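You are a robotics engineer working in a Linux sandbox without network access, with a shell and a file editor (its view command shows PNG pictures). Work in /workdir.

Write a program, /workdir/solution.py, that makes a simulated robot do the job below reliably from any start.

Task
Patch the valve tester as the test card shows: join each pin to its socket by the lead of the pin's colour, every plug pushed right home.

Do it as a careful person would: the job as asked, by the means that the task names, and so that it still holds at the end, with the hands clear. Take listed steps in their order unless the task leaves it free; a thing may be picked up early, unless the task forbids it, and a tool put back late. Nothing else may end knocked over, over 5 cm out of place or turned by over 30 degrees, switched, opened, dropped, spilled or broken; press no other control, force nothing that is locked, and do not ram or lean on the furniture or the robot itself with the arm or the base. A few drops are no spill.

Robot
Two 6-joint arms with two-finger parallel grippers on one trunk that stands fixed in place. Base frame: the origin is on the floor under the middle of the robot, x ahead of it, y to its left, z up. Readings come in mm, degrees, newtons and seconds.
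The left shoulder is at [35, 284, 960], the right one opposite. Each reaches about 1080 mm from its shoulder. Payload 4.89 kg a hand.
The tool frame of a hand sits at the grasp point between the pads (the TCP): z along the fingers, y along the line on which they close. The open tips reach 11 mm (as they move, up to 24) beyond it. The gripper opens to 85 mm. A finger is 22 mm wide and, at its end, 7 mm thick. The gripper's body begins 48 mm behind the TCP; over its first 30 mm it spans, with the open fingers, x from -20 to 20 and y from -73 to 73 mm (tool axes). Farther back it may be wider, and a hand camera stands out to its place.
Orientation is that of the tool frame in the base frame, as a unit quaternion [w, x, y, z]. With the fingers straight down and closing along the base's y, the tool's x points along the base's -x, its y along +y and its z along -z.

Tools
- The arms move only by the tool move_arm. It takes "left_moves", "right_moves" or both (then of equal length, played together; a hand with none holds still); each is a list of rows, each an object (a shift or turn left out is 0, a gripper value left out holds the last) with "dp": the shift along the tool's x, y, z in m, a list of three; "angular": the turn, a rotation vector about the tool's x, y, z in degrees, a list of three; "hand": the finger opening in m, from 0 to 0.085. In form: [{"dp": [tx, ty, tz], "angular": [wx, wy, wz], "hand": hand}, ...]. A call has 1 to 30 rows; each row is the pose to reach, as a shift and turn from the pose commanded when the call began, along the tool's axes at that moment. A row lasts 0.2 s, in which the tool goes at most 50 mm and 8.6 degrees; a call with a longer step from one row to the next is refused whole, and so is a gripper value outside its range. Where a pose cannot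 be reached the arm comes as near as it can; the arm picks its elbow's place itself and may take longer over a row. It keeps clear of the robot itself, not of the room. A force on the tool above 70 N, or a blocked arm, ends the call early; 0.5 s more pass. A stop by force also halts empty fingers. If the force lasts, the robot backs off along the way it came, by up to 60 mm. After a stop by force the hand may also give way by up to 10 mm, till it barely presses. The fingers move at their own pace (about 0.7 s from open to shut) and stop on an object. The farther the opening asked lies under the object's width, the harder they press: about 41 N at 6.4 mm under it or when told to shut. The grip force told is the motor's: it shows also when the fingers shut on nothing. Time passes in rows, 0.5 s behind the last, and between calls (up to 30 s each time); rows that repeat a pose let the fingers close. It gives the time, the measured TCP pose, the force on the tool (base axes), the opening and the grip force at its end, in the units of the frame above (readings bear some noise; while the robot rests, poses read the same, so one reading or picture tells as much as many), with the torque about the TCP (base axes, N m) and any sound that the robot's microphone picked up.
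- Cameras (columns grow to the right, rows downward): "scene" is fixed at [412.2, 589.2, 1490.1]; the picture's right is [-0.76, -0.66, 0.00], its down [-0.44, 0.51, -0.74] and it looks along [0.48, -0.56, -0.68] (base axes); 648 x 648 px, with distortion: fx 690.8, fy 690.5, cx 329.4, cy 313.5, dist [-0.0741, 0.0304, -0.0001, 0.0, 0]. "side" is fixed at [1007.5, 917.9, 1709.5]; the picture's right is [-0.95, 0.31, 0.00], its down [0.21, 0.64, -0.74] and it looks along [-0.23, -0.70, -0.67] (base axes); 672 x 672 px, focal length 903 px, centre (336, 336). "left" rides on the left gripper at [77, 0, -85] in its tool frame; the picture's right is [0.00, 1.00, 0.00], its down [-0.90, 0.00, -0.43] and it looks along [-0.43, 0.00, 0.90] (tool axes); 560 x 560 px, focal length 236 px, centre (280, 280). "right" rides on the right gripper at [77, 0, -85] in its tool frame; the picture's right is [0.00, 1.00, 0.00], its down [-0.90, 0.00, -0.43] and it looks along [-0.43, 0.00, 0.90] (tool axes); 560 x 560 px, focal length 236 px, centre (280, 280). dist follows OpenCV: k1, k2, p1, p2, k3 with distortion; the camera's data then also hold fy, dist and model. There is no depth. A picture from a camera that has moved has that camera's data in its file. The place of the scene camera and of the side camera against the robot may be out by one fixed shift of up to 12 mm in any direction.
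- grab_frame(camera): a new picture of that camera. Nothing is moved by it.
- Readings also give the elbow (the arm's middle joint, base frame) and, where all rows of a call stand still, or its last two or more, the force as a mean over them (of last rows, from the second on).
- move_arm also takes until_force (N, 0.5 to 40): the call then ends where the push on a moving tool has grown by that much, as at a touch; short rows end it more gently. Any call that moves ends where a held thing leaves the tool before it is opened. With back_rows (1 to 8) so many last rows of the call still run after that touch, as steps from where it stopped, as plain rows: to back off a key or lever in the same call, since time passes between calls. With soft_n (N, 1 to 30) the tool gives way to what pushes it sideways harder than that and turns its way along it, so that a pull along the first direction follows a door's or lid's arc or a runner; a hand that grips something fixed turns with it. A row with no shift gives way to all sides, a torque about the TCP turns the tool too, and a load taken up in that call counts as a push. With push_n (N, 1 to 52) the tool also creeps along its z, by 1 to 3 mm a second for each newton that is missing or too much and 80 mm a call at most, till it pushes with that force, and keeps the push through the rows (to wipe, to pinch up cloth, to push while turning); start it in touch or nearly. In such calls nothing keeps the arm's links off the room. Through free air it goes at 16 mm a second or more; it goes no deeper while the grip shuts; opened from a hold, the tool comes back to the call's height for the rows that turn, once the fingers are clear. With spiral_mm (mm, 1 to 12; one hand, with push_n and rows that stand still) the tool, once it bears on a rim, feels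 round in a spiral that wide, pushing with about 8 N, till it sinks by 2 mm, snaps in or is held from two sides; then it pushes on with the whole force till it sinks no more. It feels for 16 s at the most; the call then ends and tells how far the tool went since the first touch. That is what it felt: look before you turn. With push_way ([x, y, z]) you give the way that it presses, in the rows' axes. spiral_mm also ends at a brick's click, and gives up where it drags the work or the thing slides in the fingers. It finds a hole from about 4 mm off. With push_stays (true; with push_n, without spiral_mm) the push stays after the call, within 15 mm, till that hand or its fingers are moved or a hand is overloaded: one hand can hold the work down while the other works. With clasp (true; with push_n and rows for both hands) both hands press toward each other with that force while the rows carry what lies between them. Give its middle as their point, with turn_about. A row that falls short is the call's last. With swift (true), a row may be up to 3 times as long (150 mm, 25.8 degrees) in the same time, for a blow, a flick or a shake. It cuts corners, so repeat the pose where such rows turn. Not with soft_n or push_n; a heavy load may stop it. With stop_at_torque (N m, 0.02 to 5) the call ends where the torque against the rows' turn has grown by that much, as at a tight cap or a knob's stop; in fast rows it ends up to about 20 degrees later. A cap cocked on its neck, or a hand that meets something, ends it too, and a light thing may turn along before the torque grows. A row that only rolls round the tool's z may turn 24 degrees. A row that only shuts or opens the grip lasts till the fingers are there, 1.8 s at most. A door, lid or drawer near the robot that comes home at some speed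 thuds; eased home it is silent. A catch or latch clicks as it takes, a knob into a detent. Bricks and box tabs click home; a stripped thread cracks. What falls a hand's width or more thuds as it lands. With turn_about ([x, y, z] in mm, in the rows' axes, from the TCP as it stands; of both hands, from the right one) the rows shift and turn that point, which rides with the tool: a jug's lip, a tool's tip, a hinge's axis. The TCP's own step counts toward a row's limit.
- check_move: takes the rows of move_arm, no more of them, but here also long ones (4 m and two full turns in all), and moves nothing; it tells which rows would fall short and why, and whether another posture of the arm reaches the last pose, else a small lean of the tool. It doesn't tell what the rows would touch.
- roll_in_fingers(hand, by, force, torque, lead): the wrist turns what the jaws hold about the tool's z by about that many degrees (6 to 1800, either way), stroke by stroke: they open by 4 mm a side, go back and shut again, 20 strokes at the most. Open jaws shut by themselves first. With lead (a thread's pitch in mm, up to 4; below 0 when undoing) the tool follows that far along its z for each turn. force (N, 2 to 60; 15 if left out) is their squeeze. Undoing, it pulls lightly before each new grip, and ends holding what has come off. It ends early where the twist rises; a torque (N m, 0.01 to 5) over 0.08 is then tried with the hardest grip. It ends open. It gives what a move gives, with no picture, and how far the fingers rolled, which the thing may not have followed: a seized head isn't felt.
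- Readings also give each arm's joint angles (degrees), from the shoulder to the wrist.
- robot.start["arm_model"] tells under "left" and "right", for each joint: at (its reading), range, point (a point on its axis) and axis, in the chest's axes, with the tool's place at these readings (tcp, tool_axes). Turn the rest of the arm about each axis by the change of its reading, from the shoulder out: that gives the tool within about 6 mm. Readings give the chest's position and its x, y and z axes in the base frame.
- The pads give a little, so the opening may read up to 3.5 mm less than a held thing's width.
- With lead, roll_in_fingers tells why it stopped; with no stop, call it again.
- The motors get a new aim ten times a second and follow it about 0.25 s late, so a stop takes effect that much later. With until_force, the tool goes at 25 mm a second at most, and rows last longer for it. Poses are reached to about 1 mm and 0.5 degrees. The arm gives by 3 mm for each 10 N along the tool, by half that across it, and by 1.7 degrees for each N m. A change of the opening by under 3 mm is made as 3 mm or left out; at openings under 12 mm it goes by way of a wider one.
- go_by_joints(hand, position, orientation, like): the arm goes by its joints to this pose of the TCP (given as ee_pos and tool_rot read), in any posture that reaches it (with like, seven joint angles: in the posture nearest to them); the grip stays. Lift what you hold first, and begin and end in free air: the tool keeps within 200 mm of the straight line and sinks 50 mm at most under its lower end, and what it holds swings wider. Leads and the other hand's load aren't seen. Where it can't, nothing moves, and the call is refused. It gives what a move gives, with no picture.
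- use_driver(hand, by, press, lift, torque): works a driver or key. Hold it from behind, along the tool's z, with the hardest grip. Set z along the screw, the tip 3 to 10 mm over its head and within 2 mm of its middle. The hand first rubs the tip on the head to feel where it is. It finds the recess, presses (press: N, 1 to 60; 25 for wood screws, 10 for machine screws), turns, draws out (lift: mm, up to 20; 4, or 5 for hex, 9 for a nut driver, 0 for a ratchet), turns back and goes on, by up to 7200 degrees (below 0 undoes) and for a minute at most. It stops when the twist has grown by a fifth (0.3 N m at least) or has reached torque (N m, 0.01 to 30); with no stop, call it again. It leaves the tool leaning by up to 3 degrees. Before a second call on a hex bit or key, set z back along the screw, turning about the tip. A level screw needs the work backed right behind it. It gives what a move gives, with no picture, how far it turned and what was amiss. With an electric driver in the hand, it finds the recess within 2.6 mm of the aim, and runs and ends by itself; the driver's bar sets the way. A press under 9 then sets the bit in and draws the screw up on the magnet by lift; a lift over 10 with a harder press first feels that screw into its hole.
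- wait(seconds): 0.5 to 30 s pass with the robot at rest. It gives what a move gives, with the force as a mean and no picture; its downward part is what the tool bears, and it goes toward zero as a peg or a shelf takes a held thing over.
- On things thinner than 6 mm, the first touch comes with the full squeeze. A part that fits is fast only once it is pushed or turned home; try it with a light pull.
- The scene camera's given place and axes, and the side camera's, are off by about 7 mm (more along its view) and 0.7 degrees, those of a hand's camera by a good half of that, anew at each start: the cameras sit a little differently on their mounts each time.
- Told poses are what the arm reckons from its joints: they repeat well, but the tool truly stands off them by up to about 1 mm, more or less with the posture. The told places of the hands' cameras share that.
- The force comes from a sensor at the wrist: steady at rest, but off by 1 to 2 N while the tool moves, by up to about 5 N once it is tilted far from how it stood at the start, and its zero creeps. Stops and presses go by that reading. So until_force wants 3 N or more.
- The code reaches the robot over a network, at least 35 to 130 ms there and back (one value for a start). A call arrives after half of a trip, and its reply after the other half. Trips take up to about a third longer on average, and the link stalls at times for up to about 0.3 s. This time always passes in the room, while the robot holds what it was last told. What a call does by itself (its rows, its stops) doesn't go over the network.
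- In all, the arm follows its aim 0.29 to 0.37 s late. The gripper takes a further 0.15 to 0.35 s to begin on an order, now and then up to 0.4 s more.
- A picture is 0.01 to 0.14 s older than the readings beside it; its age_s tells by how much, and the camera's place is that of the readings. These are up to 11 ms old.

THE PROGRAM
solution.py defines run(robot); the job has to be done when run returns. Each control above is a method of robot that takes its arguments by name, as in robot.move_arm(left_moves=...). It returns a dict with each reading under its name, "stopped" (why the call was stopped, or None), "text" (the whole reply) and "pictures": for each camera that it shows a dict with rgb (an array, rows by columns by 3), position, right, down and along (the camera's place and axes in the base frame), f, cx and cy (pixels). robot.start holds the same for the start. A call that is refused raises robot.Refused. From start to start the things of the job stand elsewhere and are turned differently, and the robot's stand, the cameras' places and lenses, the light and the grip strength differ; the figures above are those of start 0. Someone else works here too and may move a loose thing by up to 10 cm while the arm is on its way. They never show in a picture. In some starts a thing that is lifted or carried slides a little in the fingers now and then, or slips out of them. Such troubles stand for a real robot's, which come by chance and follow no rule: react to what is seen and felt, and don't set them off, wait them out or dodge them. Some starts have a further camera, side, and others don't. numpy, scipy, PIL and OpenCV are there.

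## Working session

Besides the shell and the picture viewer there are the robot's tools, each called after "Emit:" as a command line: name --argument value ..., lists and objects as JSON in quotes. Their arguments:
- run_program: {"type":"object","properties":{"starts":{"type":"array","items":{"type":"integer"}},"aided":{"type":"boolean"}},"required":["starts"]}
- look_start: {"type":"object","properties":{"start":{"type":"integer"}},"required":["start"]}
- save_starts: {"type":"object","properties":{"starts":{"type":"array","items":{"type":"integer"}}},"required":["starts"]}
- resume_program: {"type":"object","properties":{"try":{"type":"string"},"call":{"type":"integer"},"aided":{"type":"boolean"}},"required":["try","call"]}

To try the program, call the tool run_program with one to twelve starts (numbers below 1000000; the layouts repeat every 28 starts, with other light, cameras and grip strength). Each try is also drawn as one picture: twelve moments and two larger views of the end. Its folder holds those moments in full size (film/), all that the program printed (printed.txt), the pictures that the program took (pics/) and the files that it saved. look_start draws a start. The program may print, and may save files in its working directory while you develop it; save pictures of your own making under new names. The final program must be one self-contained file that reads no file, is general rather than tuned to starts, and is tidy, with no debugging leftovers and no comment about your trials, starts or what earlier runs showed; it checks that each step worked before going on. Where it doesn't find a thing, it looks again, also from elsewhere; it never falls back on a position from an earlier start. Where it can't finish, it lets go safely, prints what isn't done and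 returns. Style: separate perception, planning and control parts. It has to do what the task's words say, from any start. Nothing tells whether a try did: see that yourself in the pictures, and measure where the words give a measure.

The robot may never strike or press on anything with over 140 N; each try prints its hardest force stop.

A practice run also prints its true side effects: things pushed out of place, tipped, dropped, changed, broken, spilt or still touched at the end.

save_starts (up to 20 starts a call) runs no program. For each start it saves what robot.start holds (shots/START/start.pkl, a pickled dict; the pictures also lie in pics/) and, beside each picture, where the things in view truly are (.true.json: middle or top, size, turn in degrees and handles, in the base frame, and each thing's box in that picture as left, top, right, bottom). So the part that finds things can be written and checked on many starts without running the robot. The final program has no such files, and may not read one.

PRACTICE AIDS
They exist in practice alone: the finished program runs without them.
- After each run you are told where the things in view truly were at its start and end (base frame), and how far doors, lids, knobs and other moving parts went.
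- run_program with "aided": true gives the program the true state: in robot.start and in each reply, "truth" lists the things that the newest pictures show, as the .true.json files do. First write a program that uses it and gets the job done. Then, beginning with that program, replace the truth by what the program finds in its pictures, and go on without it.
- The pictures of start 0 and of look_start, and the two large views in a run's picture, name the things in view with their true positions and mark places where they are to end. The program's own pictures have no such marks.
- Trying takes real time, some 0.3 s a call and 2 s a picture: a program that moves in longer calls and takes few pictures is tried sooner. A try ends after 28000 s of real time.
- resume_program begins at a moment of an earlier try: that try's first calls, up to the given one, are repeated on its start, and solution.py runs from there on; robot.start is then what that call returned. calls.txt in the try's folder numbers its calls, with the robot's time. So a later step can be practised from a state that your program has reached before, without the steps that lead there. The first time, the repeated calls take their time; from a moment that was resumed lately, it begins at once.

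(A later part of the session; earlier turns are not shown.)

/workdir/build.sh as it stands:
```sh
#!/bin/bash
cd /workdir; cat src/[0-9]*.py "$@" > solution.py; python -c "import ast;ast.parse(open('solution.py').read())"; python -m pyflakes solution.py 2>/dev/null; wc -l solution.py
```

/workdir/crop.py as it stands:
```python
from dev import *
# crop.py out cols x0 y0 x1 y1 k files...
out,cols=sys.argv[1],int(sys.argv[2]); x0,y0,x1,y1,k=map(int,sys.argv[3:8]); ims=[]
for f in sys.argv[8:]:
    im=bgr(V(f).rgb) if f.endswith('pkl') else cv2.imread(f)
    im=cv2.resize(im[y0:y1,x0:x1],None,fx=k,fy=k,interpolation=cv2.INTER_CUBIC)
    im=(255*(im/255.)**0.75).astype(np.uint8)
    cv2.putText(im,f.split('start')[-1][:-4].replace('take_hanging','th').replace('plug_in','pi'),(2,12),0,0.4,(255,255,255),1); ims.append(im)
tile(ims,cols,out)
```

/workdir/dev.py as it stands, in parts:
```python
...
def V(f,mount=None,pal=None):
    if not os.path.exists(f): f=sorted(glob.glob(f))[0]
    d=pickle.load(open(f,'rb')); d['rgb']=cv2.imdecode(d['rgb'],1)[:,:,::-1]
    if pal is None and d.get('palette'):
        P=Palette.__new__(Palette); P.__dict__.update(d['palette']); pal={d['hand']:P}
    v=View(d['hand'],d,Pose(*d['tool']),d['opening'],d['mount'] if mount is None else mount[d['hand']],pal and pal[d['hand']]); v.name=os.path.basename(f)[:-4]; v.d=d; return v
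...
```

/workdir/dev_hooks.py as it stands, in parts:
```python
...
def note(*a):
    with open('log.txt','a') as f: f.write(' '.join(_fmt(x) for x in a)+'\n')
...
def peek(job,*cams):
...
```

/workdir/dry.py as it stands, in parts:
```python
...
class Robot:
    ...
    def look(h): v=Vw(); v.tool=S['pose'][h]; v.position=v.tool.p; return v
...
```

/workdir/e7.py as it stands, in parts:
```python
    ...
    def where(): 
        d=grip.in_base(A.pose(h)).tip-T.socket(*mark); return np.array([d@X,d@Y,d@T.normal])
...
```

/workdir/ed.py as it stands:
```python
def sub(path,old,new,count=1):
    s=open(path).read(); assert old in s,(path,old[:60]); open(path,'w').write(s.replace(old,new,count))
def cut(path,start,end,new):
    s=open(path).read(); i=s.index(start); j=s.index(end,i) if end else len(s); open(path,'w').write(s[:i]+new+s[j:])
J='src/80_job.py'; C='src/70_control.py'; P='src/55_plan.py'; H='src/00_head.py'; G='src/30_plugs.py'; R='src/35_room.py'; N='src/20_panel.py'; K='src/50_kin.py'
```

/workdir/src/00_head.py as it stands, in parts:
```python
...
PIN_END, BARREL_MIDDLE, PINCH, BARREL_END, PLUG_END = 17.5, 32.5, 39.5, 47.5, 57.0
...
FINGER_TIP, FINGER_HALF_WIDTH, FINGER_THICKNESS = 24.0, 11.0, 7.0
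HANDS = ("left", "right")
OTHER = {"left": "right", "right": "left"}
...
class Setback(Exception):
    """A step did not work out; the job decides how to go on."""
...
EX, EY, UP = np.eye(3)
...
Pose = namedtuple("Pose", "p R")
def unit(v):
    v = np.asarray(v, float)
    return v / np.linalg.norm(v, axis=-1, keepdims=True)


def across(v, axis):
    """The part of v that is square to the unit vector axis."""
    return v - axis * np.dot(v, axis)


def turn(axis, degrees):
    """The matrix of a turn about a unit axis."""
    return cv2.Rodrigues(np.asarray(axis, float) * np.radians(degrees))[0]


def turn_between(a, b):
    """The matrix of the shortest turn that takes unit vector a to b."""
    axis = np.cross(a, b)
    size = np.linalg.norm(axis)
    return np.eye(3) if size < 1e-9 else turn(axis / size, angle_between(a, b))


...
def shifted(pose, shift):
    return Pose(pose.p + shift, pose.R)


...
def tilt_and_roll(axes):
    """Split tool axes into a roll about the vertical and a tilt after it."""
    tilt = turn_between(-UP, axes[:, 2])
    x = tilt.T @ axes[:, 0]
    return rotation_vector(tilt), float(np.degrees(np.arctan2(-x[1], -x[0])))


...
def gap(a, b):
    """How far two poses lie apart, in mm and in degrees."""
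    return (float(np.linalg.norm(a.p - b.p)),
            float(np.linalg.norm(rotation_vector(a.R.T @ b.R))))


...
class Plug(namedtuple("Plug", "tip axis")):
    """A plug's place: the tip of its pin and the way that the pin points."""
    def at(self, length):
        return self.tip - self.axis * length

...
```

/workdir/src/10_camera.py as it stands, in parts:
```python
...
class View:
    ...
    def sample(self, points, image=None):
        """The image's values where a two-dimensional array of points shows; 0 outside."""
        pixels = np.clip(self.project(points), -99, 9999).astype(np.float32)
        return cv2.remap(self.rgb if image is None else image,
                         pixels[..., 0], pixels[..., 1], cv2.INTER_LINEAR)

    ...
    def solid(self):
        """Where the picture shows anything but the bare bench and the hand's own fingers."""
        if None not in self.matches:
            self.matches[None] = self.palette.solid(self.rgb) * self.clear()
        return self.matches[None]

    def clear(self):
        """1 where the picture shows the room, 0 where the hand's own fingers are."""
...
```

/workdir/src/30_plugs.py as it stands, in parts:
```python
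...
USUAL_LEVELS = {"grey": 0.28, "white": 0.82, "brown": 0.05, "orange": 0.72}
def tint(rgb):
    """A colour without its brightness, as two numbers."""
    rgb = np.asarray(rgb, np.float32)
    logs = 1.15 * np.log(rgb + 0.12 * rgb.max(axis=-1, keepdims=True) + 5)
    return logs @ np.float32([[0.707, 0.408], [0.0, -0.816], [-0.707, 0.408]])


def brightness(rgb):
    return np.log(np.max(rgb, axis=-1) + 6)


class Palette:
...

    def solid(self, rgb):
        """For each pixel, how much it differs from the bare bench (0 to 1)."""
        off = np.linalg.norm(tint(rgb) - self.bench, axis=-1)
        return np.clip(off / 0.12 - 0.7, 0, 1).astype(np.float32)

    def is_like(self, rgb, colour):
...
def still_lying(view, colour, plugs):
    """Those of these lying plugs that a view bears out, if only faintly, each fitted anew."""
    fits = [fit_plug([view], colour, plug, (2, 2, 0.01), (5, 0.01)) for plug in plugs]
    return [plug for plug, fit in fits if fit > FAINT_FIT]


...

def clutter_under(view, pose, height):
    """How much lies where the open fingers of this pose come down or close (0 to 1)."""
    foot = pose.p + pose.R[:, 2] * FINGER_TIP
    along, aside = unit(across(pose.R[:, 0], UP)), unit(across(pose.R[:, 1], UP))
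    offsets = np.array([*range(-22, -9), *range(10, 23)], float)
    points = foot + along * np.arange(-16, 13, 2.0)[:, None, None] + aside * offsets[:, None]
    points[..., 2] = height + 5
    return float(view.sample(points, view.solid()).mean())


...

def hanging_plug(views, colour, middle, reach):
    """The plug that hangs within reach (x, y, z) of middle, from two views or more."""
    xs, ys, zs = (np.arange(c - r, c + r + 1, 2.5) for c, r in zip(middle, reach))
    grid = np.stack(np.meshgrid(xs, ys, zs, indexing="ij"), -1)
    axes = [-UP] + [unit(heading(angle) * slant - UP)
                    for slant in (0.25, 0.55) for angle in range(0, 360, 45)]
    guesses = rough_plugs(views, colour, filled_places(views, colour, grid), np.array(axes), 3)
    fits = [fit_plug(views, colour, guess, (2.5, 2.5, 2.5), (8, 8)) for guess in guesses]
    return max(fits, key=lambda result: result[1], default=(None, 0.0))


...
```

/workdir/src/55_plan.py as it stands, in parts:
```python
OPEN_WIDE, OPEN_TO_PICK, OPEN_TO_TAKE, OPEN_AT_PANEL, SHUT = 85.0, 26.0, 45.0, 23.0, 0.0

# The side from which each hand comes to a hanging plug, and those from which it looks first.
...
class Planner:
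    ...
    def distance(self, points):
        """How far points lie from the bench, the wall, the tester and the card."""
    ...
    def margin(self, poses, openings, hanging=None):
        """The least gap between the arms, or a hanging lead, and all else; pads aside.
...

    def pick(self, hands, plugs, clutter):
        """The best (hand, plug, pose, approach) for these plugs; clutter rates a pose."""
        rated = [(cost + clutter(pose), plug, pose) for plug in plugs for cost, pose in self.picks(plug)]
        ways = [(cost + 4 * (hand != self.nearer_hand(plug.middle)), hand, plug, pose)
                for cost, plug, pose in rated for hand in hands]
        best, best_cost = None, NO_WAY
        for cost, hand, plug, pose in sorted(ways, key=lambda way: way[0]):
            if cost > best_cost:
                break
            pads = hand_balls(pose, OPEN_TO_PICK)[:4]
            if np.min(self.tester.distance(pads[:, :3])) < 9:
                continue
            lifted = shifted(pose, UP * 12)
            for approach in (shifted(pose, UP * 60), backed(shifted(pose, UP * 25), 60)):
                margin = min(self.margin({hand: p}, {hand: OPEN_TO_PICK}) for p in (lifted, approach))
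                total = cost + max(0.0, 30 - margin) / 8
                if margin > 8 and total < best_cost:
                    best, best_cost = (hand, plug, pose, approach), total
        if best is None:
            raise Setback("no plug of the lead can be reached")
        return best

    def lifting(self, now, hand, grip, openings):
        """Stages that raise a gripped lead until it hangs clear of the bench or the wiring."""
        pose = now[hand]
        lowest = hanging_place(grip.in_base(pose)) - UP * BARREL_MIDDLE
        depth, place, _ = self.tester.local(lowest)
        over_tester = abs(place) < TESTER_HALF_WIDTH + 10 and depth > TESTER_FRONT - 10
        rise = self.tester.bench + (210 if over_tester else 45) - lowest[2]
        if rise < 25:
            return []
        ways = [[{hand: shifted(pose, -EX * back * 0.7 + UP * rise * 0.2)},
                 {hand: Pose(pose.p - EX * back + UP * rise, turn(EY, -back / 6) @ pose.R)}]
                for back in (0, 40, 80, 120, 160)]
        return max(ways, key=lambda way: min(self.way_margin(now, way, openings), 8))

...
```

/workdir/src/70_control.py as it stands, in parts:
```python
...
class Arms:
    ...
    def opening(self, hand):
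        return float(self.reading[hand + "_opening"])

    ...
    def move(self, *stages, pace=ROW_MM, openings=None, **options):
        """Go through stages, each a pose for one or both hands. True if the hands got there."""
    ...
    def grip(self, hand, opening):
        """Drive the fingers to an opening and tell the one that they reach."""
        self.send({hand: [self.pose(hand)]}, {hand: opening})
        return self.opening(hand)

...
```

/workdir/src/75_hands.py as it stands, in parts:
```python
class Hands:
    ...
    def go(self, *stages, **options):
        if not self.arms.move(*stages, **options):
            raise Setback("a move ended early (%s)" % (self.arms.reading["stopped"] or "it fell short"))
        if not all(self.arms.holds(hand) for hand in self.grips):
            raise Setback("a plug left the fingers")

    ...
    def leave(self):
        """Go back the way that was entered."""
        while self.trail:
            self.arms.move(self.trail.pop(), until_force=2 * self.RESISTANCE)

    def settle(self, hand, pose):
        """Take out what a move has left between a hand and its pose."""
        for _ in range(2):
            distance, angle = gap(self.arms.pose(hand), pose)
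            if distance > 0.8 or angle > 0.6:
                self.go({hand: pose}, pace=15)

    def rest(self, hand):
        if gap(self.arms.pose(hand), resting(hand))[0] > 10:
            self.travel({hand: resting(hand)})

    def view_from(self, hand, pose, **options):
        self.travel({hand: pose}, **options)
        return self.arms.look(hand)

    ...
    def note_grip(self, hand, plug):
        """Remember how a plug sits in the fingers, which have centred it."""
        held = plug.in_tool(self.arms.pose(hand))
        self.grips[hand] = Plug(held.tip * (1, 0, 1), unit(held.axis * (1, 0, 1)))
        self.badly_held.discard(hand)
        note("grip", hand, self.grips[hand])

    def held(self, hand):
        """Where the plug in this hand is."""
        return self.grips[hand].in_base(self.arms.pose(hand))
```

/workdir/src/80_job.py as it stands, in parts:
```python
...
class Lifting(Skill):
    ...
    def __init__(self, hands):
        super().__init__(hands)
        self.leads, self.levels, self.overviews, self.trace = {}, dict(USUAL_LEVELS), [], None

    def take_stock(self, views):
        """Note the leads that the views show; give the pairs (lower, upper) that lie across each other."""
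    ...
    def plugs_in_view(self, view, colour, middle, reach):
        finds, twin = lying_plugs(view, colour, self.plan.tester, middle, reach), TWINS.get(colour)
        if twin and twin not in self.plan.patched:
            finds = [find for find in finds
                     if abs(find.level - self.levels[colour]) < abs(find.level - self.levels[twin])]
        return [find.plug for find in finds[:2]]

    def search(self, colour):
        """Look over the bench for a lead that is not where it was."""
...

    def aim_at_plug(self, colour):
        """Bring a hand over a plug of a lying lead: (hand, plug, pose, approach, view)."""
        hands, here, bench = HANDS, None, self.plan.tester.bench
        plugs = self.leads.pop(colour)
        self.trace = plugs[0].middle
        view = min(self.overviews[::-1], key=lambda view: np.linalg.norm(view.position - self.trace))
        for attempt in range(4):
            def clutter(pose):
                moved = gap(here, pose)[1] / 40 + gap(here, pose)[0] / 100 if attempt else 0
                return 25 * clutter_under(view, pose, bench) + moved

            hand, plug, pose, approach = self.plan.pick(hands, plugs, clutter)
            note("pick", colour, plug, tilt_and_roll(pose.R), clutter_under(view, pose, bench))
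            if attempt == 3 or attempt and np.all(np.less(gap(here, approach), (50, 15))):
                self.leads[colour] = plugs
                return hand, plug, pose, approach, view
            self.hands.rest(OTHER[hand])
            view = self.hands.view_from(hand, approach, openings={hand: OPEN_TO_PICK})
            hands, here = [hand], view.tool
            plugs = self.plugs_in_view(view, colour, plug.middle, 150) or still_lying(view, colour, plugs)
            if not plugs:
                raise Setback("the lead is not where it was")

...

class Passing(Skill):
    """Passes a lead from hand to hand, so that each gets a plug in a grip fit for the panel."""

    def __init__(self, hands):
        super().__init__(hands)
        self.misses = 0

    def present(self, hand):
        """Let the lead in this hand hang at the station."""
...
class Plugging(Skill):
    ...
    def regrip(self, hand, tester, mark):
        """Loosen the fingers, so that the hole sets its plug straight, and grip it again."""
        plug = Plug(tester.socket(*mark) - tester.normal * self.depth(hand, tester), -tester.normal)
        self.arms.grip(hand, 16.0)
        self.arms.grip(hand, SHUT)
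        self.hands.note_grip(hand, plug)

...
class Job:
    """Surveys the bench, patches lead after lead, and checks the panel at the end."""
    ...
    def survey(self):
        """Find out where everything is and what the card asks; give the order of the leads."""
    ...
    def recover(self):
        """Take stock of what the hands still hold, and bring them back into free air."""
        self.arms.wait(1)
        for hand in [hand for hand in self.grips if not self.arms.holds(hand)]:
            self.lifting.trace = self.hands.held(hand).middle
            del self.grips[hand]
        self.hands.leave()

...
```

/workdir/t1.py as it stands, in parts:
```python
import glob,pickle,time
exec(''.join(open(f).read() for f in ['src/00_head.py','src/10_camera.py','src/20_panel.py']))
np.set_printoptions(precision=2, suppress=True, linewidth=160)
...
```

View /workdir/v/a.png

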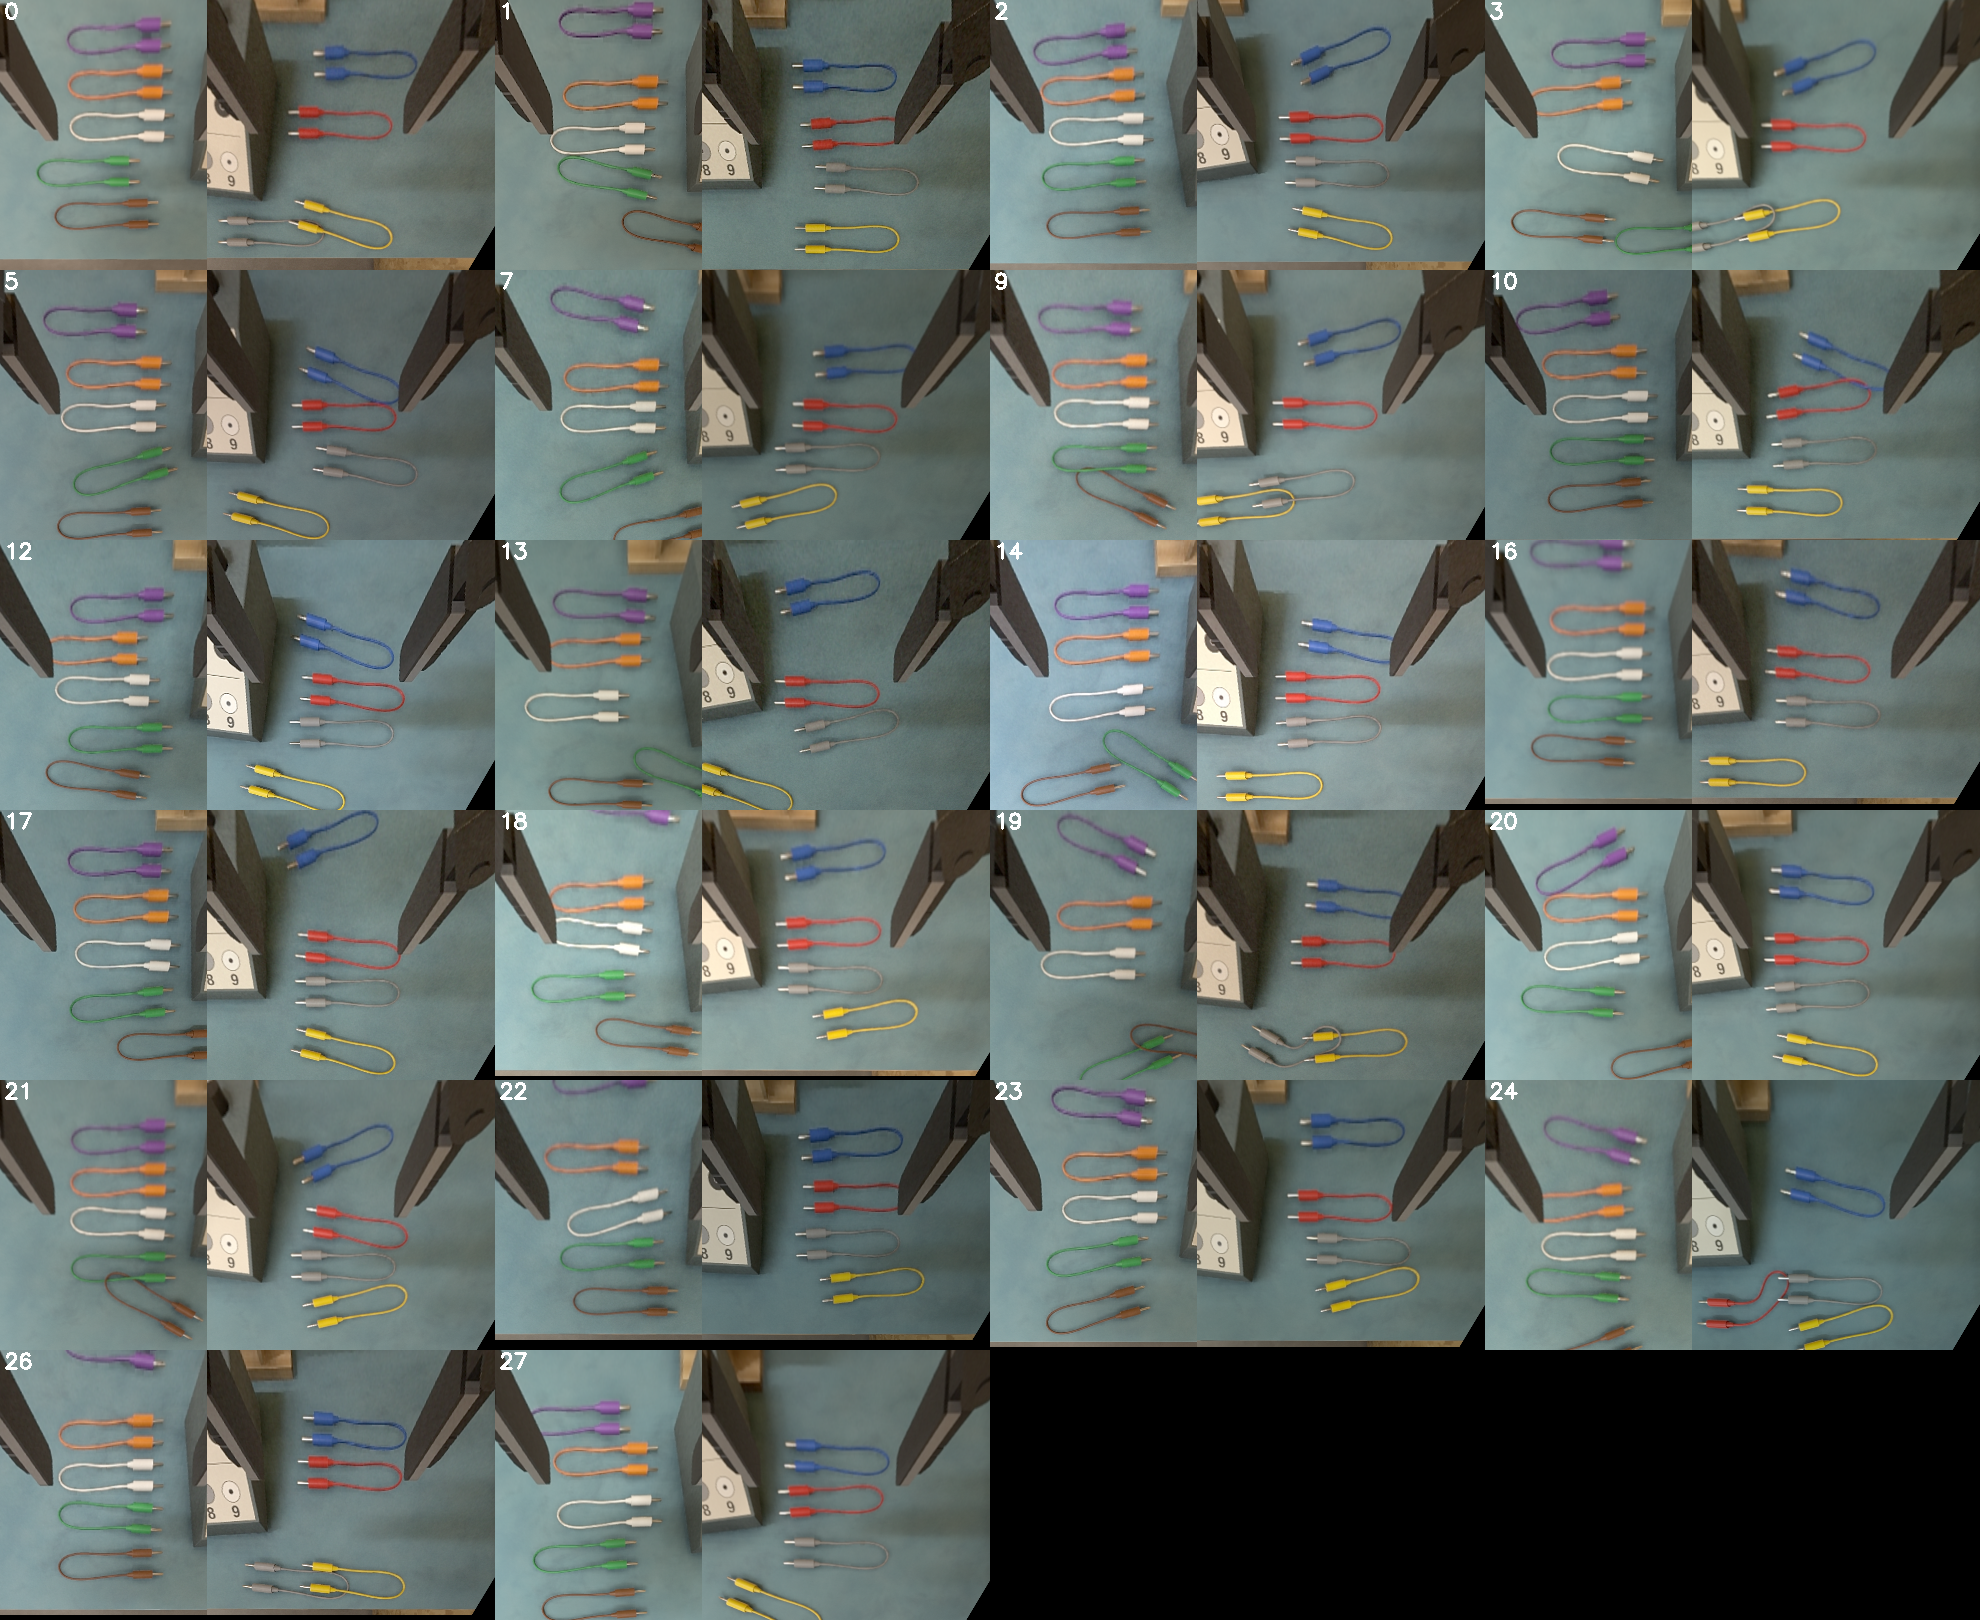

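```bash
cd /workdir; cp -r src old/src_017; python - <<'E'
from ed import *
CAM='src/10_camera.py'
sub(CAM,'''        if None not in self.matches:
            self.matches[None] = self.palette.solid(self.rgb) * self.clear()
        return self.matches[None]
''','''        if "solid" not in self.matches:
            self.matches["solid"] = self.palette.solid(self.rgb) * self.clear()
        return self.matches["solid"]

    def things(self):
        """Like solid, but without the shadows, which are darker than the bench round them."""
        if "things" not in self.matches:
            light = brightness(self.rgb)
            filled = np.where(self.clear() - self.solid() > 0.5, light, np.median(light))
            shade = cv2.medianBlur((filled * 40).astype(np.uint8), 51) / 40 - light
            self.matches["things"] = self.palette.solid(
                self.rgb, np.clip(0.2 + 1.2 * shade, 0.14, 0.4)) * self.clear()
        return self.matches["things"]
''')
sub(G,'''    def solid(self, rgb):
        """For each pixel, how much it differs from the bare bench (0 to 1)."""
        off = np.linalg.norm(tint(rgb) - self.bench, axis=-1)
        return np.clip(off / 0.12 - 0.7, 0, 1).astype(np.float32)
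''','''    def solid(self, rgb, least=0.084):
        """For each pixel, how much its tint differs from the bare bench's, beyond the least (0 to 1)."""
        off = np.linalg.norm(tint(rgb) - self.bench, axis=-1)
        return np.clip((off - least) / 0.12, 0, 1).astype(np.float32)
''')
cut(G,'def clutter_under','def hanging_plug','''def clutter_under(view, pose, opening, height):
    """How much lies where fingers with this opening come down (0 to 1)."""
    foot = pose.p + pose.R[:, 2] * FINGER_TIP
    along, aside = unit(across(pose.R[:, 0], UP)), unit(across(pose.R[:, 1], UP))
    offsets = np.outer((-1, 1), opening / 2 + np.arange(-3, FINGER_THICKNESS + 3)).reshape(-1, 1)
    points = foot + along * np.arange(-16, 13, 2.0)[:, None, None] + aside * offsets
    points[..., 2] = height + 5
    return float(view.sample(points, view.things()).mean())


def crowded_side(view, plug):
    """The level way from a lying plug toward that side on which more lies close to its barrel."""
    aside = unit(np.cross(UP, plug.axis))
    line = np.array([plug.at(length) for length in np.linspace(PIN_END, BARREL_END, 8)])
    return max((aside, -aside), key=lambda way: view.sample(
        line[:, None] + way * np.arange(9, 22, 2.0)[:, None], view.things()).mean())


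''')
sub(P,'''OPEN_WIDE, OPEN_TO_PICK, OPEN_TO_TAKE, OPEN_AT_PANEL, SHUT = 85.0, 26.0, 45.0, 23.0, 0.0
''','''OPEN_WIDE, OPEN_TO_TAKE, OPEN_TO_AIM, OPEN_TO_PICK = 85.0, 45.0, 38.0, 26.0
OPEN_AT_PANEL, LOOSE, SHUT = 23.0, 16.0, 0.0
''')
sub(P,'''    def pick(self, hands, plugs, clutter):
        """The best (hand, plug, pose, approach) for these plugs; clutter rates a pose."""
        rated = [(cost + clutter(pose), plug, pose)''','''    def pick(self, hands, plugs, hindrance):
        """The best (hand, plug, pose, approach) for these plugs; hindrance rates a pose."""
        rated = [(cost + hindrance(pose), plug, pose)''')
sub(P,'''                margin = min(self.margin({hand: p}, {hand: OPEN_TO_PICK}) for p in (lifted, approach))
''','''                margin = min(self.margin({hand: lifted}, {hand: OPEN_TO_PICK}),
                             self.margin({hand: approach}, {hand: OPEN_TO_AIM}))
''')
sub(P,'''    def lifting(self, now''','''    def parting(self, hand, plug, side, hindrance):
        """Where shut fingers go down beside a plug's pin or lead, and where they sweep to from there.

        They push the plug away from this side, unless the tester or the bench's edge is too near.
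        """
        spots = [Plug(plug.at(length - BARREL_MIDDLE) + side * 11, plug.axis)
                 for length in (0, 8, PLUG_END + 8, PLUG_END + 22)]
        _, spot, pose, approach = self.pick([hand], spots, hindrance)

        def room(way):
            end = spot.middle + way * 45
            return min(self.tester.distance(end), end[0] - self.front, 30)

        return approach, pose, shifted(pose, max((-side, side), key=room) * 20)

    def lifting(self, now''')
cut(J,'    def aim_at_plug','class Passing','''    def hindrance(self, view, pose, opening):
        """How much speaks against putting the fingers there: what lies under them, and misses near by."""
        nearness = [np.sum(np.divide(gap(pose, miss), (10, 15)) ** 2) for miss in self.misses]
        return (25 * clutter_under(view, pose, opening, self.plan.tester.bench)
                + 6 * np.sum(np.exp(np.negative(nearness))))

    def aim_at_plug(self, colour):
        """Bring a hand over a plug of a lying lead: (hand, plug, pose, approach, view)."""
        hands, here, plugs = HANDS, None, self.leads.pop(colour)
        self.trace = plugs[0].middle
        view = min(self.overviews[::-1], key=lambda view: np.linalg.norm(view.position - self.trace))
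        for attempt in range(4):
            def hindrance(pose):
                moved = np.sum(np.divide(gap(here, pose), (100, 40))) if attempt else 0
                return self.hindrance(view, pose, OPEN_TO_PICK) + moved

            hand, plug, pose, approach = self.plan.pick(hands, plugs, hindrance)
            note("pick", colour, plug, tilt_and_roll(pose.R), clutter_under(view, pose, OPEN_TO_PICK, self.plan.tester.bench))
            if attempt == 3 or attempt and np.all(np.less(gap(here, approach), (50, 15))):
                self.leads[colour] = plugs
                return hand, plug, pose, approach, view
            self.hands.rest(OTHER[hand])
            view = self.hands.view_from(hand, approach, openings={hand: OPEN_TO_AIM})
            hands, here = [hand], view.tool
            plugs = self.plugs_in_view(view, colour, plug.middle, 150) or still_lying(view, colour, plugs)
            if not plugs:
                raise Setback("the lead is not where it was")

    def hover(self, hand, approach, pose, opening):
        """Bring the fingers from their approach to a little above a pose, and keep the way back."""
        above = shifted(pose, UP * 16)
        self.hands.trail = [{hand: approach}, {hand: shifted(pose, UP * 25)}]
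        self.hands.go({hand: above}, pace=25, openings={hand: opening})
        self.hands.settle(hand, above)

    def lower(self, hand, pose):
        """Bring the fingertips down to a pose. False if they land on something thick."""
        self.arms.move({hand: pose}, pace=4, until_force=4)
        return self.arms.pose(hand).p[2] < pose.p[2] + 4.5

    def close_on(self, hand, pose):
        """Grip a lying plug's barrel. The fingers close in above any lead beside it, so as not to pinch that."""
        return (self.lower(hand, shifted(pose, UP * 4.5)) and self.arms.grip(hand, LOOSE) < LOOSE + 2
                and self.lower(hand, pose) and 9.5 < self.arms.grip(hand, SHUT) < 14)

    def make_room(self, hand, plug, view):
        """Part a plug from what crowds it: set the shut fingers between them, open them and sweep aside."""
        approach, pose, swept = self.plan.parting(hand, plug, crowded_side(view, plug),
                                                  lambda pose: self.hindrance(view, pose, SHUT))
        self.misses.append(pose)
        self.hands.go({hand: approach}, openings={hand: SHUT})
        self.hover(hand, approach, pose, SHUT)
        if self.lower(hand, pose):
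            self.arms.grip(hand, OPEN_TO_AIM)
            self.arms.move({hand: shifted(self.arms.pose(hand), swept.p - pose.p)}, pace=5, until_force=5)
        peek(self, hand)
        self.hands.trail[-1] = {hand: shifted(self.arms.pose(hand), UP * 25)}
        self.hands.leave()

    def pick_up(self, colour):
        """Grip one plug of a lying lead and lift it; after a miss in a crowd, only make room for that."""
        if not self.leads.get(colour):
            self.search(colour)
        hand, plug, pose, approach, view = self.aim_at_plug(colour)
        missed, self.just_missed = self.just_missed, False
        if missed and clutter_under(view, pose, OPEN_TO_PICK, self.plan.tester.bench) > 0.08:
            return self.make_room(hand, plug, view)
        self.hover(hand, approach, pose, OPEN_TO_PICK)
        if not self.close_on(hand, pose):
            peek(self, hand)
            self.misses, self.just_missed = self.misses + [pose], True
            self.arms.grip(hand, max(OPEN_TO_PICK, self.arms.opening(hand) + 4))
            raise Setback("the fingers missed the plug")
        self.hands.note_grip(hand, plug)
        self.hands.badly_held.add(hand)
        self.misses = []
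        del self.leads[colour]
        self.hands.leave()


''')
sub(J,'''self.leads, self.levels, self.overviews, self.trace = {}, dict(USUAL_LEVELS), [], None
''','''self.leads, self.levels, self.overviews, self.trace = {}, dict(USUAL_LEVELS), [], None
        self.misses, self.just_missed = [], False
''')
sub(J,'''        self.arms.grip(hand, 16.0)
''','''        self.arms.grip(hand, LOOSE)
''')
E
cat > e9.py <<'E'
# jam generator: lay one plug against the other, then try to pick the lead
def lay(job,colour,kind):
    L=job.lifting; A=job.arms; Hs=job.hands
    plugs=list(L.leads[colour])
    L.pick_up(colour)
    (h,g),=job.grips.items(); me=Hs.held(h)
    o=max(plugs,key=lambda p:np.linalg.norm((p.middle-me.middle)[:2]))
    side=unit(across(me.middle-o.middle,o.axis)*[1,1,0]); s=np.sign(np.cross(o.axis,side)[2])
    # (offset aside, ahead, yaw toward own side, height)
    aside,ahead,yaw,z={'par':(20,0,0,0),'V':(15,0,33,3),'X':(0,0,50,13),'A':(20,-3,-30,1),'stag':(20,-18,0,0)}[kind]
    ax=turn(UP,s*yaw)@o.axis; mid=o.middle+side*aside+o.axis*ahead+UP*(z+1)
    Rn=turn_between(unit(me.axis*[1,1,0]),ax)@A.pose(h).R
    P=Pose(mid-Rn@g.middle,Rn)
    A.move({h:shifted(P,UP*25)},pace=15); A.move({h:P},pace=4,until_force=4); A.grip(h,16); job.grips.clear()
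    A.move({h:shifted(A.pose(h),UP*20)},pace=5)
    if kind in('par','stag'):
        A.move({h:shifted(P,UP*20+side*18)},openings={h:0}); A.move({h:shifted(P,side*18)},pace=4,until_force=4)
        A.move({h:shifted(A.pose(h),-side*13)},pace=3,until_force=4); A.move({h:shifted(A.pose(h),side*4+UP*25)},pace=5)
    A.move({h:shifted(P,UP*90)},openings={h:60}); A.look(h)
    L.leads[colour]=plugs
def run(robot):
  try:
    job=Job(robot); job.survey(); L=job.lifting; A=job.arms
    kinds=['V','par','X','A','stag']; k0=int(job.plan.tester.origin[0])
    for i,colour in enumerate(['red','white','purple','grey','green']):
        kind=kinds[(i+k0)%5]; TAG[0]='_'+colour; note('=====',colour,kind)
        try: lay(job,colour,kind)
        except Setback as e: print(colour,'lay failed',e); job.recover(); continue
        said=[]
        while not job.grips and len(said)<9:
            try: L.pick_up(colour); said.append('ok' if job.grips else 'room')
            except Setback as e: note('SETBACK',e); said.append(str(e)[4:22]); job.recover()
        print(colour,kind,said)
        for h in list(job.grips):
            A.look(h); A.move({h:shifted(A.pose(h),-UP*58)},until_force=4); A.grip(h,20); job.grips.clear(); A.move({h:shifted(A.pose(h),UP*60)})
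        L.misses=[]; L.just_missed=False
  except Exception as e:
    note(_tb.format_exc()); print('failed',TAG,repr(e)[:200])
E
./build.sh dev_hooks.py e9.py; python - <<'E'
import os; os.chdir('/workdir')
from dev import *
v=V('runs/017_start66/s103_right_aim_at_plug_red.pkl'); print(v.things().dtype, v.things().mean())
E
```

```text
2358 solution.py
float32 0.239451
```

Emit:
run_program --starts '[58,61,68,44,50]' --aided true

```text
start 58: the program ran to its end; ended at 470 s after 295 calls; force stops 0; side effects: none; picture: runs/018_start58/film.png
truly, at the start (base frame, mm): brown test lead middle [712.0, 197.0, 743.0]; brown test plug middle [700.0, 111.0, 746.0], turned 3.0 degrees; brown test plug middle [734.0, 113.0, 746.0], turned 3.0 degrees; red test lead middle [866.0, -447.0, 743.0]; red test plug middle [846.0, -363.0, 746.0], turned 2.0 degrees; red test plug middle [880.0, -361.0, 746.0], turned 2.0 degrees; orange test lead middle [929.0, 206.0, 743.0]; orange test plug middle [916.0, 120.0, 746.0], turned 3.0 degrees; orange test plug middle [950.0, 121.0, 746.0], turned 3.0 degrees; yellow test lead middle [696.0, -462.0, 743.0]; yellow test plug middle [696.0, -375.0, 746.0], turned -11.0 degrees; yellow test plug middle [730.0, -382.0, 746.0], turned -11.0 degrees; green test lead middle [791.0, 205.0, 743.0]; green test plug middle [779.0, 118.0, 746.0], turned 3.0 degrees; green test plug middle [813.0, 120.0, 746.0], turned 3.0 degrees; blue test lead middle [997.0, -464.0, 743.0]
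truly, at the end (base frame, mm): brown test lead middle [713.0, 189.0, 743.0]; brown test plug middle [700.0, 111.0, 746.0], turned 4.0 degrees; brown test plug middle [715.0, 99.0, 746.0], turned -6.0 degrees; red test lead middle [858.0, -449.0, 743.0]; red test plug middle [864.0, -362.0, 746.0], turned -16.0 degrees; red test plug middle [900.0, -371.0, 746.0], turned -20.0 degrees; orange test lead middle [931.0, 206.0, 743.0]; orange test plug middle [919.0, 120.0, 746.0], turned 1.0 degrees; orange test plug middle [950.0, 121.0, 746.0], turned 3.0 degrees; yellow test lead middle [696.0, -462.0, 743.0]; yellow test plug middle [696.0, -375.0, 746.0], turned -11.0 degrees; yellow test plug middle [730.0, -382.0, 746.0], turned -11.0 degrees; green test lead middle [725.0, 187.0, 745.0]; green test plug middle [758.0, 103.0, 746.0], turned 27.0 degrees; green test plug middle [809.0, 147.0, 746.0], turned 55.0 degrees; blue test lead middle [997.0, -464.0, 743.0]
red A ['fingers missed the', 'room', 'ok']
white stag ['fingers missed the', 'room', 'fingers missed the', 'ok']
purple V ['ok']
grey par ['fingers missed the', 'room', 'ok']
green X ['fingers missed the', 'room', 'ok']

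start 61: the program ran to its end; ended at 428 s after 274 calls; force stops 0; side effects: none; picture: runs/018_start61/film.png
truly, at the start (base frame, mm): brown test lead middle [640.0, 149.0, 743.0]; brown test plug middle [628.0, 63.0, 746.0], turned 3.0 degrees; brown test plug middle [662.0, 65.0, 746.0], turned 3.0 degrees; red test lead middle [812.0, -497.0, 743.0]; red test plug middle [794.0, -412.0, 746.0], turned 1.0 degrees; red test plug middle [828.0, -412.0, 746.0], turned 1.0 degrees; orange test lead middle [883.0, 134.0, 743.0]; orange test plug middle [863.0, 49.0, 746.0], turned -2.0 degrees; orange test plug middle [897.0, 48.0, 746.0], turned -2.0 degrees; yellow test lead middle [644.0, -390.0, 743.0]; yellow test plug middle [650.0, -303.0, 746.0], turned -15.0 degrees; yellow test plug middle [682.0, -312.0, 746.0], turned -15.0 degrees; green test lead middle [716.0, 125.0, 743.0]; green test plug middle [723.0, 38.0, 746.0], turned 15.0 degrees; green test plug middle [755.0, 47.0, 746.0], turned 15.0 degrees; blue test lead middle [864.0, -507.0, 743.0]
truly, at the end (base frame, mm): brown test lead middle [640.0, 149.0, 743.0]; brown test plug middle [628.0, 63.0, 746.0], turned 3.0 degrees; brown test plug middle [662.0, 65.0, 746.0], turned 3.0 degrees; red test lead middle [782.0, -488.0, 743.0]; red test plug middle [795.0, -399.0, 746.0], turned -13.0 degrees; red test plug middle [811.0, -412.0, 746.0], turned -11.0 degrees; orange test lead middle [883.0, 134.0, 743.0]; orange test plug middle [863.0, 49.0, 746.0], turned -2.0 degrees; orange test plug middle [897.0, 48.0, 746.0], turned -2.0 degrees; yellow test lead middle [644.0, -390.0, 743.0]; yellow test plug middle [650.0, -303.0, 746.0], turned -15.0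 degrees; yellow test plug middle [682.0, -312.0, 746.0], turned -15.0 degrees; green test lead middle [713.0, 132.0, 743.0]; green test plug middle [707.0, 46.0, 746.0], turned 9.0 degrees; green test plug middle [758.0, 52.0, 746.0], turned 22.0 degrees; blue test lead middle [864.0, -507.0, 743.0]
red V ['ok']
white par ['fingers missed the', 'room', 'ok']
purple X ['ok']
grey A ['fingers missed the', 'room', 'ok']
green stag ['fingers missed the', 'room', 'ok']

start 68: the program ran to its end; ended at 794 s after 477 calls; force stops 0; side effects: none; picture: runs/018_start68/film.png
truly, at the start (base frame, mm): brown test lead middle [729.0, 331.0, 743.0]; brown test plug middle [698.0, 250.0, 746.0], turned -10.0 degrees; brown test plug middle [732.0, 244.0, 746.0], turned -10.0 degrees; red test lead middle [855.0, -350.0, 743.0]; red test plug middle [847.0, -263.0, 746.0], turned -6.0 degrees; red test plug middle [880.0, -266.0, 746.0], turned -6.0 degrees; orange test lead middle [933.0, 334.0, 743.0]; orange test plug middle [915.0, 248.0, 746.0], turned -1.0 degrees; orange test plug middle [949.0, 248.0, 746.0], turned -1.0 degrees; yellow test lead middle [696.0, -254.0, 743.0]; yellow test plug middle [703.0, -167.0, 746.0], turned -16.0 degrees; yellow test plug middle [735.0, -176.0, 746.0], turned -16.0 degrees; green test lead middle [789.0, 295.0, 743.0]; green test plug middle [772.0, 209.0, 746.0], turned 1.0 degrees; green test plug middle [806.0, 209.0, 746.0], turned 1.0 degrees; blue test lead middle [930.0, -334.0, 743.0]
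truly, at the end (base frame, mm): brown test lead middle [729.0, 331.0, 743.0]; brown test plug middle [698.0, 250.0, 746.0], turned -10.0 degrees; brown test plug middle [732.0, 244.0, 746.0], turned -9.0 degrees; red test lead middle [835.0, -345.0, 744.0]; red test plug middle [866.0, -267.0, 746.0], turned -36.0 degrees; red test plug middle [891.0, -276.0, 746.0], turned -30.0 degrees; orange test lead middle [933.0, 334.0, 743.0]; orange test plug middle [915.0, 248.0, 746.0], turned -1.0 degrees; orange test plug middle [949.0, 248.0, 746.0], turned -1.0 degrees; yellow test lead middle [696.0, -254.0, 743.0]; yellow test plug middle [703.0, -167.0, 746.0], turned -16.0 degrees; yellow test plug middle [735.0, -176.0, 746.0], turned -16.0 degrees; green test lead middle [748.0, 291.0, 746.0]; green test plug middle [766.0, 208.0, 747.0], turned 10.0 degrees; green test plug middle [778.0, 211.0, 746.0], turned 12.0 degrees; blue test lead middle [930.0, -334.0, 743.0]
red A ['fingers missed the', 'room', 'ok']
white stag ['lead is not where ', 'fingers missed the', 'room', 'ok']
purple V ['ok']
grey par ['fingers missed the', 'room', 'ok']
green X ['lead is not where ', 'lead is not in sig', 'lead is not in sig', 'lead is not in sig', 'lead is not in sig', 'lead is not in sig', 'lead is not in sig', 'lead is not in sig', 'lead is not in sig']

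start 44: the program ran to its end; ended at 447 s after 271 calls; force stops 0; side effects: none; picture: runs/018_start44/film.png
truly, at the start (base frame, mm): brown test lead middle [680.0, 319.0, 743.0]; brown test plug middle [657.0, 235.0, 746.0], turned -4.0 degrees; brown test plug middle [691.0, 232.0, 746.0], turned -4.0 degrees; red test lead middle [809.0, -329.0, 743.0]; red test plug middle [798.0, -243.0, 746.0], turned -4.0 degrees; red test plug middle [832.0, -245.0, 746.0], turned -4.0 degrees; orange test lead middle [887.0, 287.0, 743.0]; orange test plug middle [868.0, 202.0, 746.0], turned -1.0 degrees; orange test plug middle [902.0, 202.0, 746.0], turned -1.0 degrees; yellow test lead middle [641.0, -226.0, 743.0]; yellow test plug middle [624.0, -140.0, 746.0], turned 0.0 degrees; yellow test plug middle [658.0, -140.0, 746.0], turned 0.0 degrees; green test lead middle [744.0, 292.0, 743.0]; green test plug middle [727.0, 206.0, 746.0], turned 0.0 degrees; green test plug middle [761.0, 206.0, 746.0], turned 0.0 degrees; blue test lead middle [917.0, -346.0, 743.0]
truly, at the end (base frame, mm): brown test lead middle [676.0, 316.0, 743.0]; brown test plug middle [657.0, 235.0, 746.0], turned -4.0 degrees; brown test plug middle [676.0, 228.0, 746.0], turned -8.0 degrees; red test lead middle [837.0, -329.0, 743.0]; red test plug middle [805.0, -242.0, 746.0], turned 11.0 degrees; red test plug middle [852.0, -247.0, 746.0], turned 4.0 degrees; orange test lead middle [887.0, 287.0, 743.0]; orange test plug middle [868.0, 202.0, 746.0], turned -1.0 degrees; orange test plug middle [902.0, 202.0, 746.0], turned -1.0 degrees; yellow test lead middle [641.0, -226.0, 743.0]; yellow test plug middle [624.0, -140.0, 746.0], turned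 0.0 degrees; yellow test plug middle [658.0, -140.0, 746.0], turned 0.0 degrees; green test lead middle [718.0, 292.0, 744.0]; green test plug middle [712.0, 203.0, 746.0], turned 6.0 degrees; green test plug middle [761.0, 215.0, 746.0], turned 17.0 degrees; blue test lead middle [917.0, -346.0, 743.0]
red par ['fingers missed the', 'room', 'ok']
white X ['fingers missed the', 'room', 'ok']
purple A ['ok']
grey stag ['ok']
green V ['lead is not where ', 'fingers missed the', 'room', 'ok']

start 50: the program ran to its end; ended at 395 s after 240 calls; force stops 0; side effects: none; picture: runs/018_start50/film.png
truly, at the start (base frame, mm): brown test lead middle [652.0, 177.0, 743.0]; brown test plug middle [635.0, 91.0, 746.0], turned 0.0 degrees; brown test plug middle [669.0, 91.0, 746.0], turned 0.0 degrees; red test lead middle [821.0, -463.0, 743.0]; red test plug middle [801.0, -378.0, 746.0], turned 2.0 degrees; red test plug middle [835.0, -377.0, 746.0], turned 2.0 degrees; orange test lead middle [884.0, 222.0, 743.0]; orange test plug middle [863.0, 137.0, 746.0], turned -2.0 degrees; orange test plug middle [897.0, 136.0, 746.0], turned -2.0 degrees; yellow test lead middle [683.0, -490.0, 743.0]; yellow test plug middle [655.0, -407.0, 746.0], turned 7.0 degrees; yellow test plug middle [689.0, -403.0, 746.0], turned 7.0 degrees; green test lead middle [725.0, 198.0, 743.0]; green test plug middle [711.0, 112.0, 746.0], turned 3.0 degrees; green test plug middle [745.0, 113.0, 746.0], turned 3.0 degrees; blue test lead middle [911.0, -457.0, 743.0]
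truly, at the end (base frame, mm): brown test lead middle [652.0, 177.0, 743.0]; brown test plug middle [635.0, 91.0, 746.0], turned 0.0 degrees; brown test plug middle [669.0, 91.0, 746.0], turned 0.0 degrees; red test lead middle [865.0, -453.0, 744.0]; red test plug middle [818.0, -378.0, 746.0], turned 25.0 degrees; red test plug middle [843.0, -373.0, 746.0], turned 28.0 degrees; orange test lead middle [884.0, 222.0, 743.0]; orange test plug middle [863.0, 137.0, 746.0], turned -2.0 degrees; orange test plug middle [897.0, 136.0, 746.0], turned -2.0 degrees; yellow test lead middle [683.0, -490.0, 743.0]; yellow test plug middle [655.0, -407.0, 746.0], turned 7.0 degrees; yellow test plug middle [689.0, -403.0, 746.0], turned 7.0 degrees; green test lead middle [717.0, 206.0, 743.0]; green test plug middle [710.0, 114.0, 746.0], turned 4.0 degrees; green test plug middle [731.0, 127.0, 746.0], turned -3.0 degrees; blue test lead middle [911.0, -457.0, 743.0]
red V ['ok']
white par ['fingers missed the', 'room', 'ok']
purple X ['ok']
grey A ['fingers missed the', 'room', 'ok']
green stag ['ok']
```

```bash
cd /workdir; ls runs/018_start68 | grep green | head -12 | tr '\n' ' '; python crop.py v/a.png 7 150 170 410 430 1 runs/018_start{58,61,68,44,50}/*lay*.pkl $(ls runs/018_start68/*green*.pkl | sed -n 3,5p); python crop.py v/b.png 7 150 170 410 430 1 runs/018_start{58,61,68,44,50}/*make_room*.pkl; python - <<'E'
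import cv2,numpy as np
cv2.imwrite('/workdir/v/a.png',np.vstack([cv2.imread('/workdir/v/a.png'),cv2.imread('/workdir/v/b.png')]))
E
```

```text
s060_left_aim_at_plug_green.pkl s061_left_lay_green.pkl s062_left_aim_at_plug_green.pkl s063_left_search_green.pkl s064_left_search_green.pkl s065_left_search_green.pkl s066_left_search_green.pkl s067_left_search_green.pkl s068_left_search_green.pkl s069_left_search_green.pkl s070_right_search_green.pkl s071_right_search_green.pkl 
```

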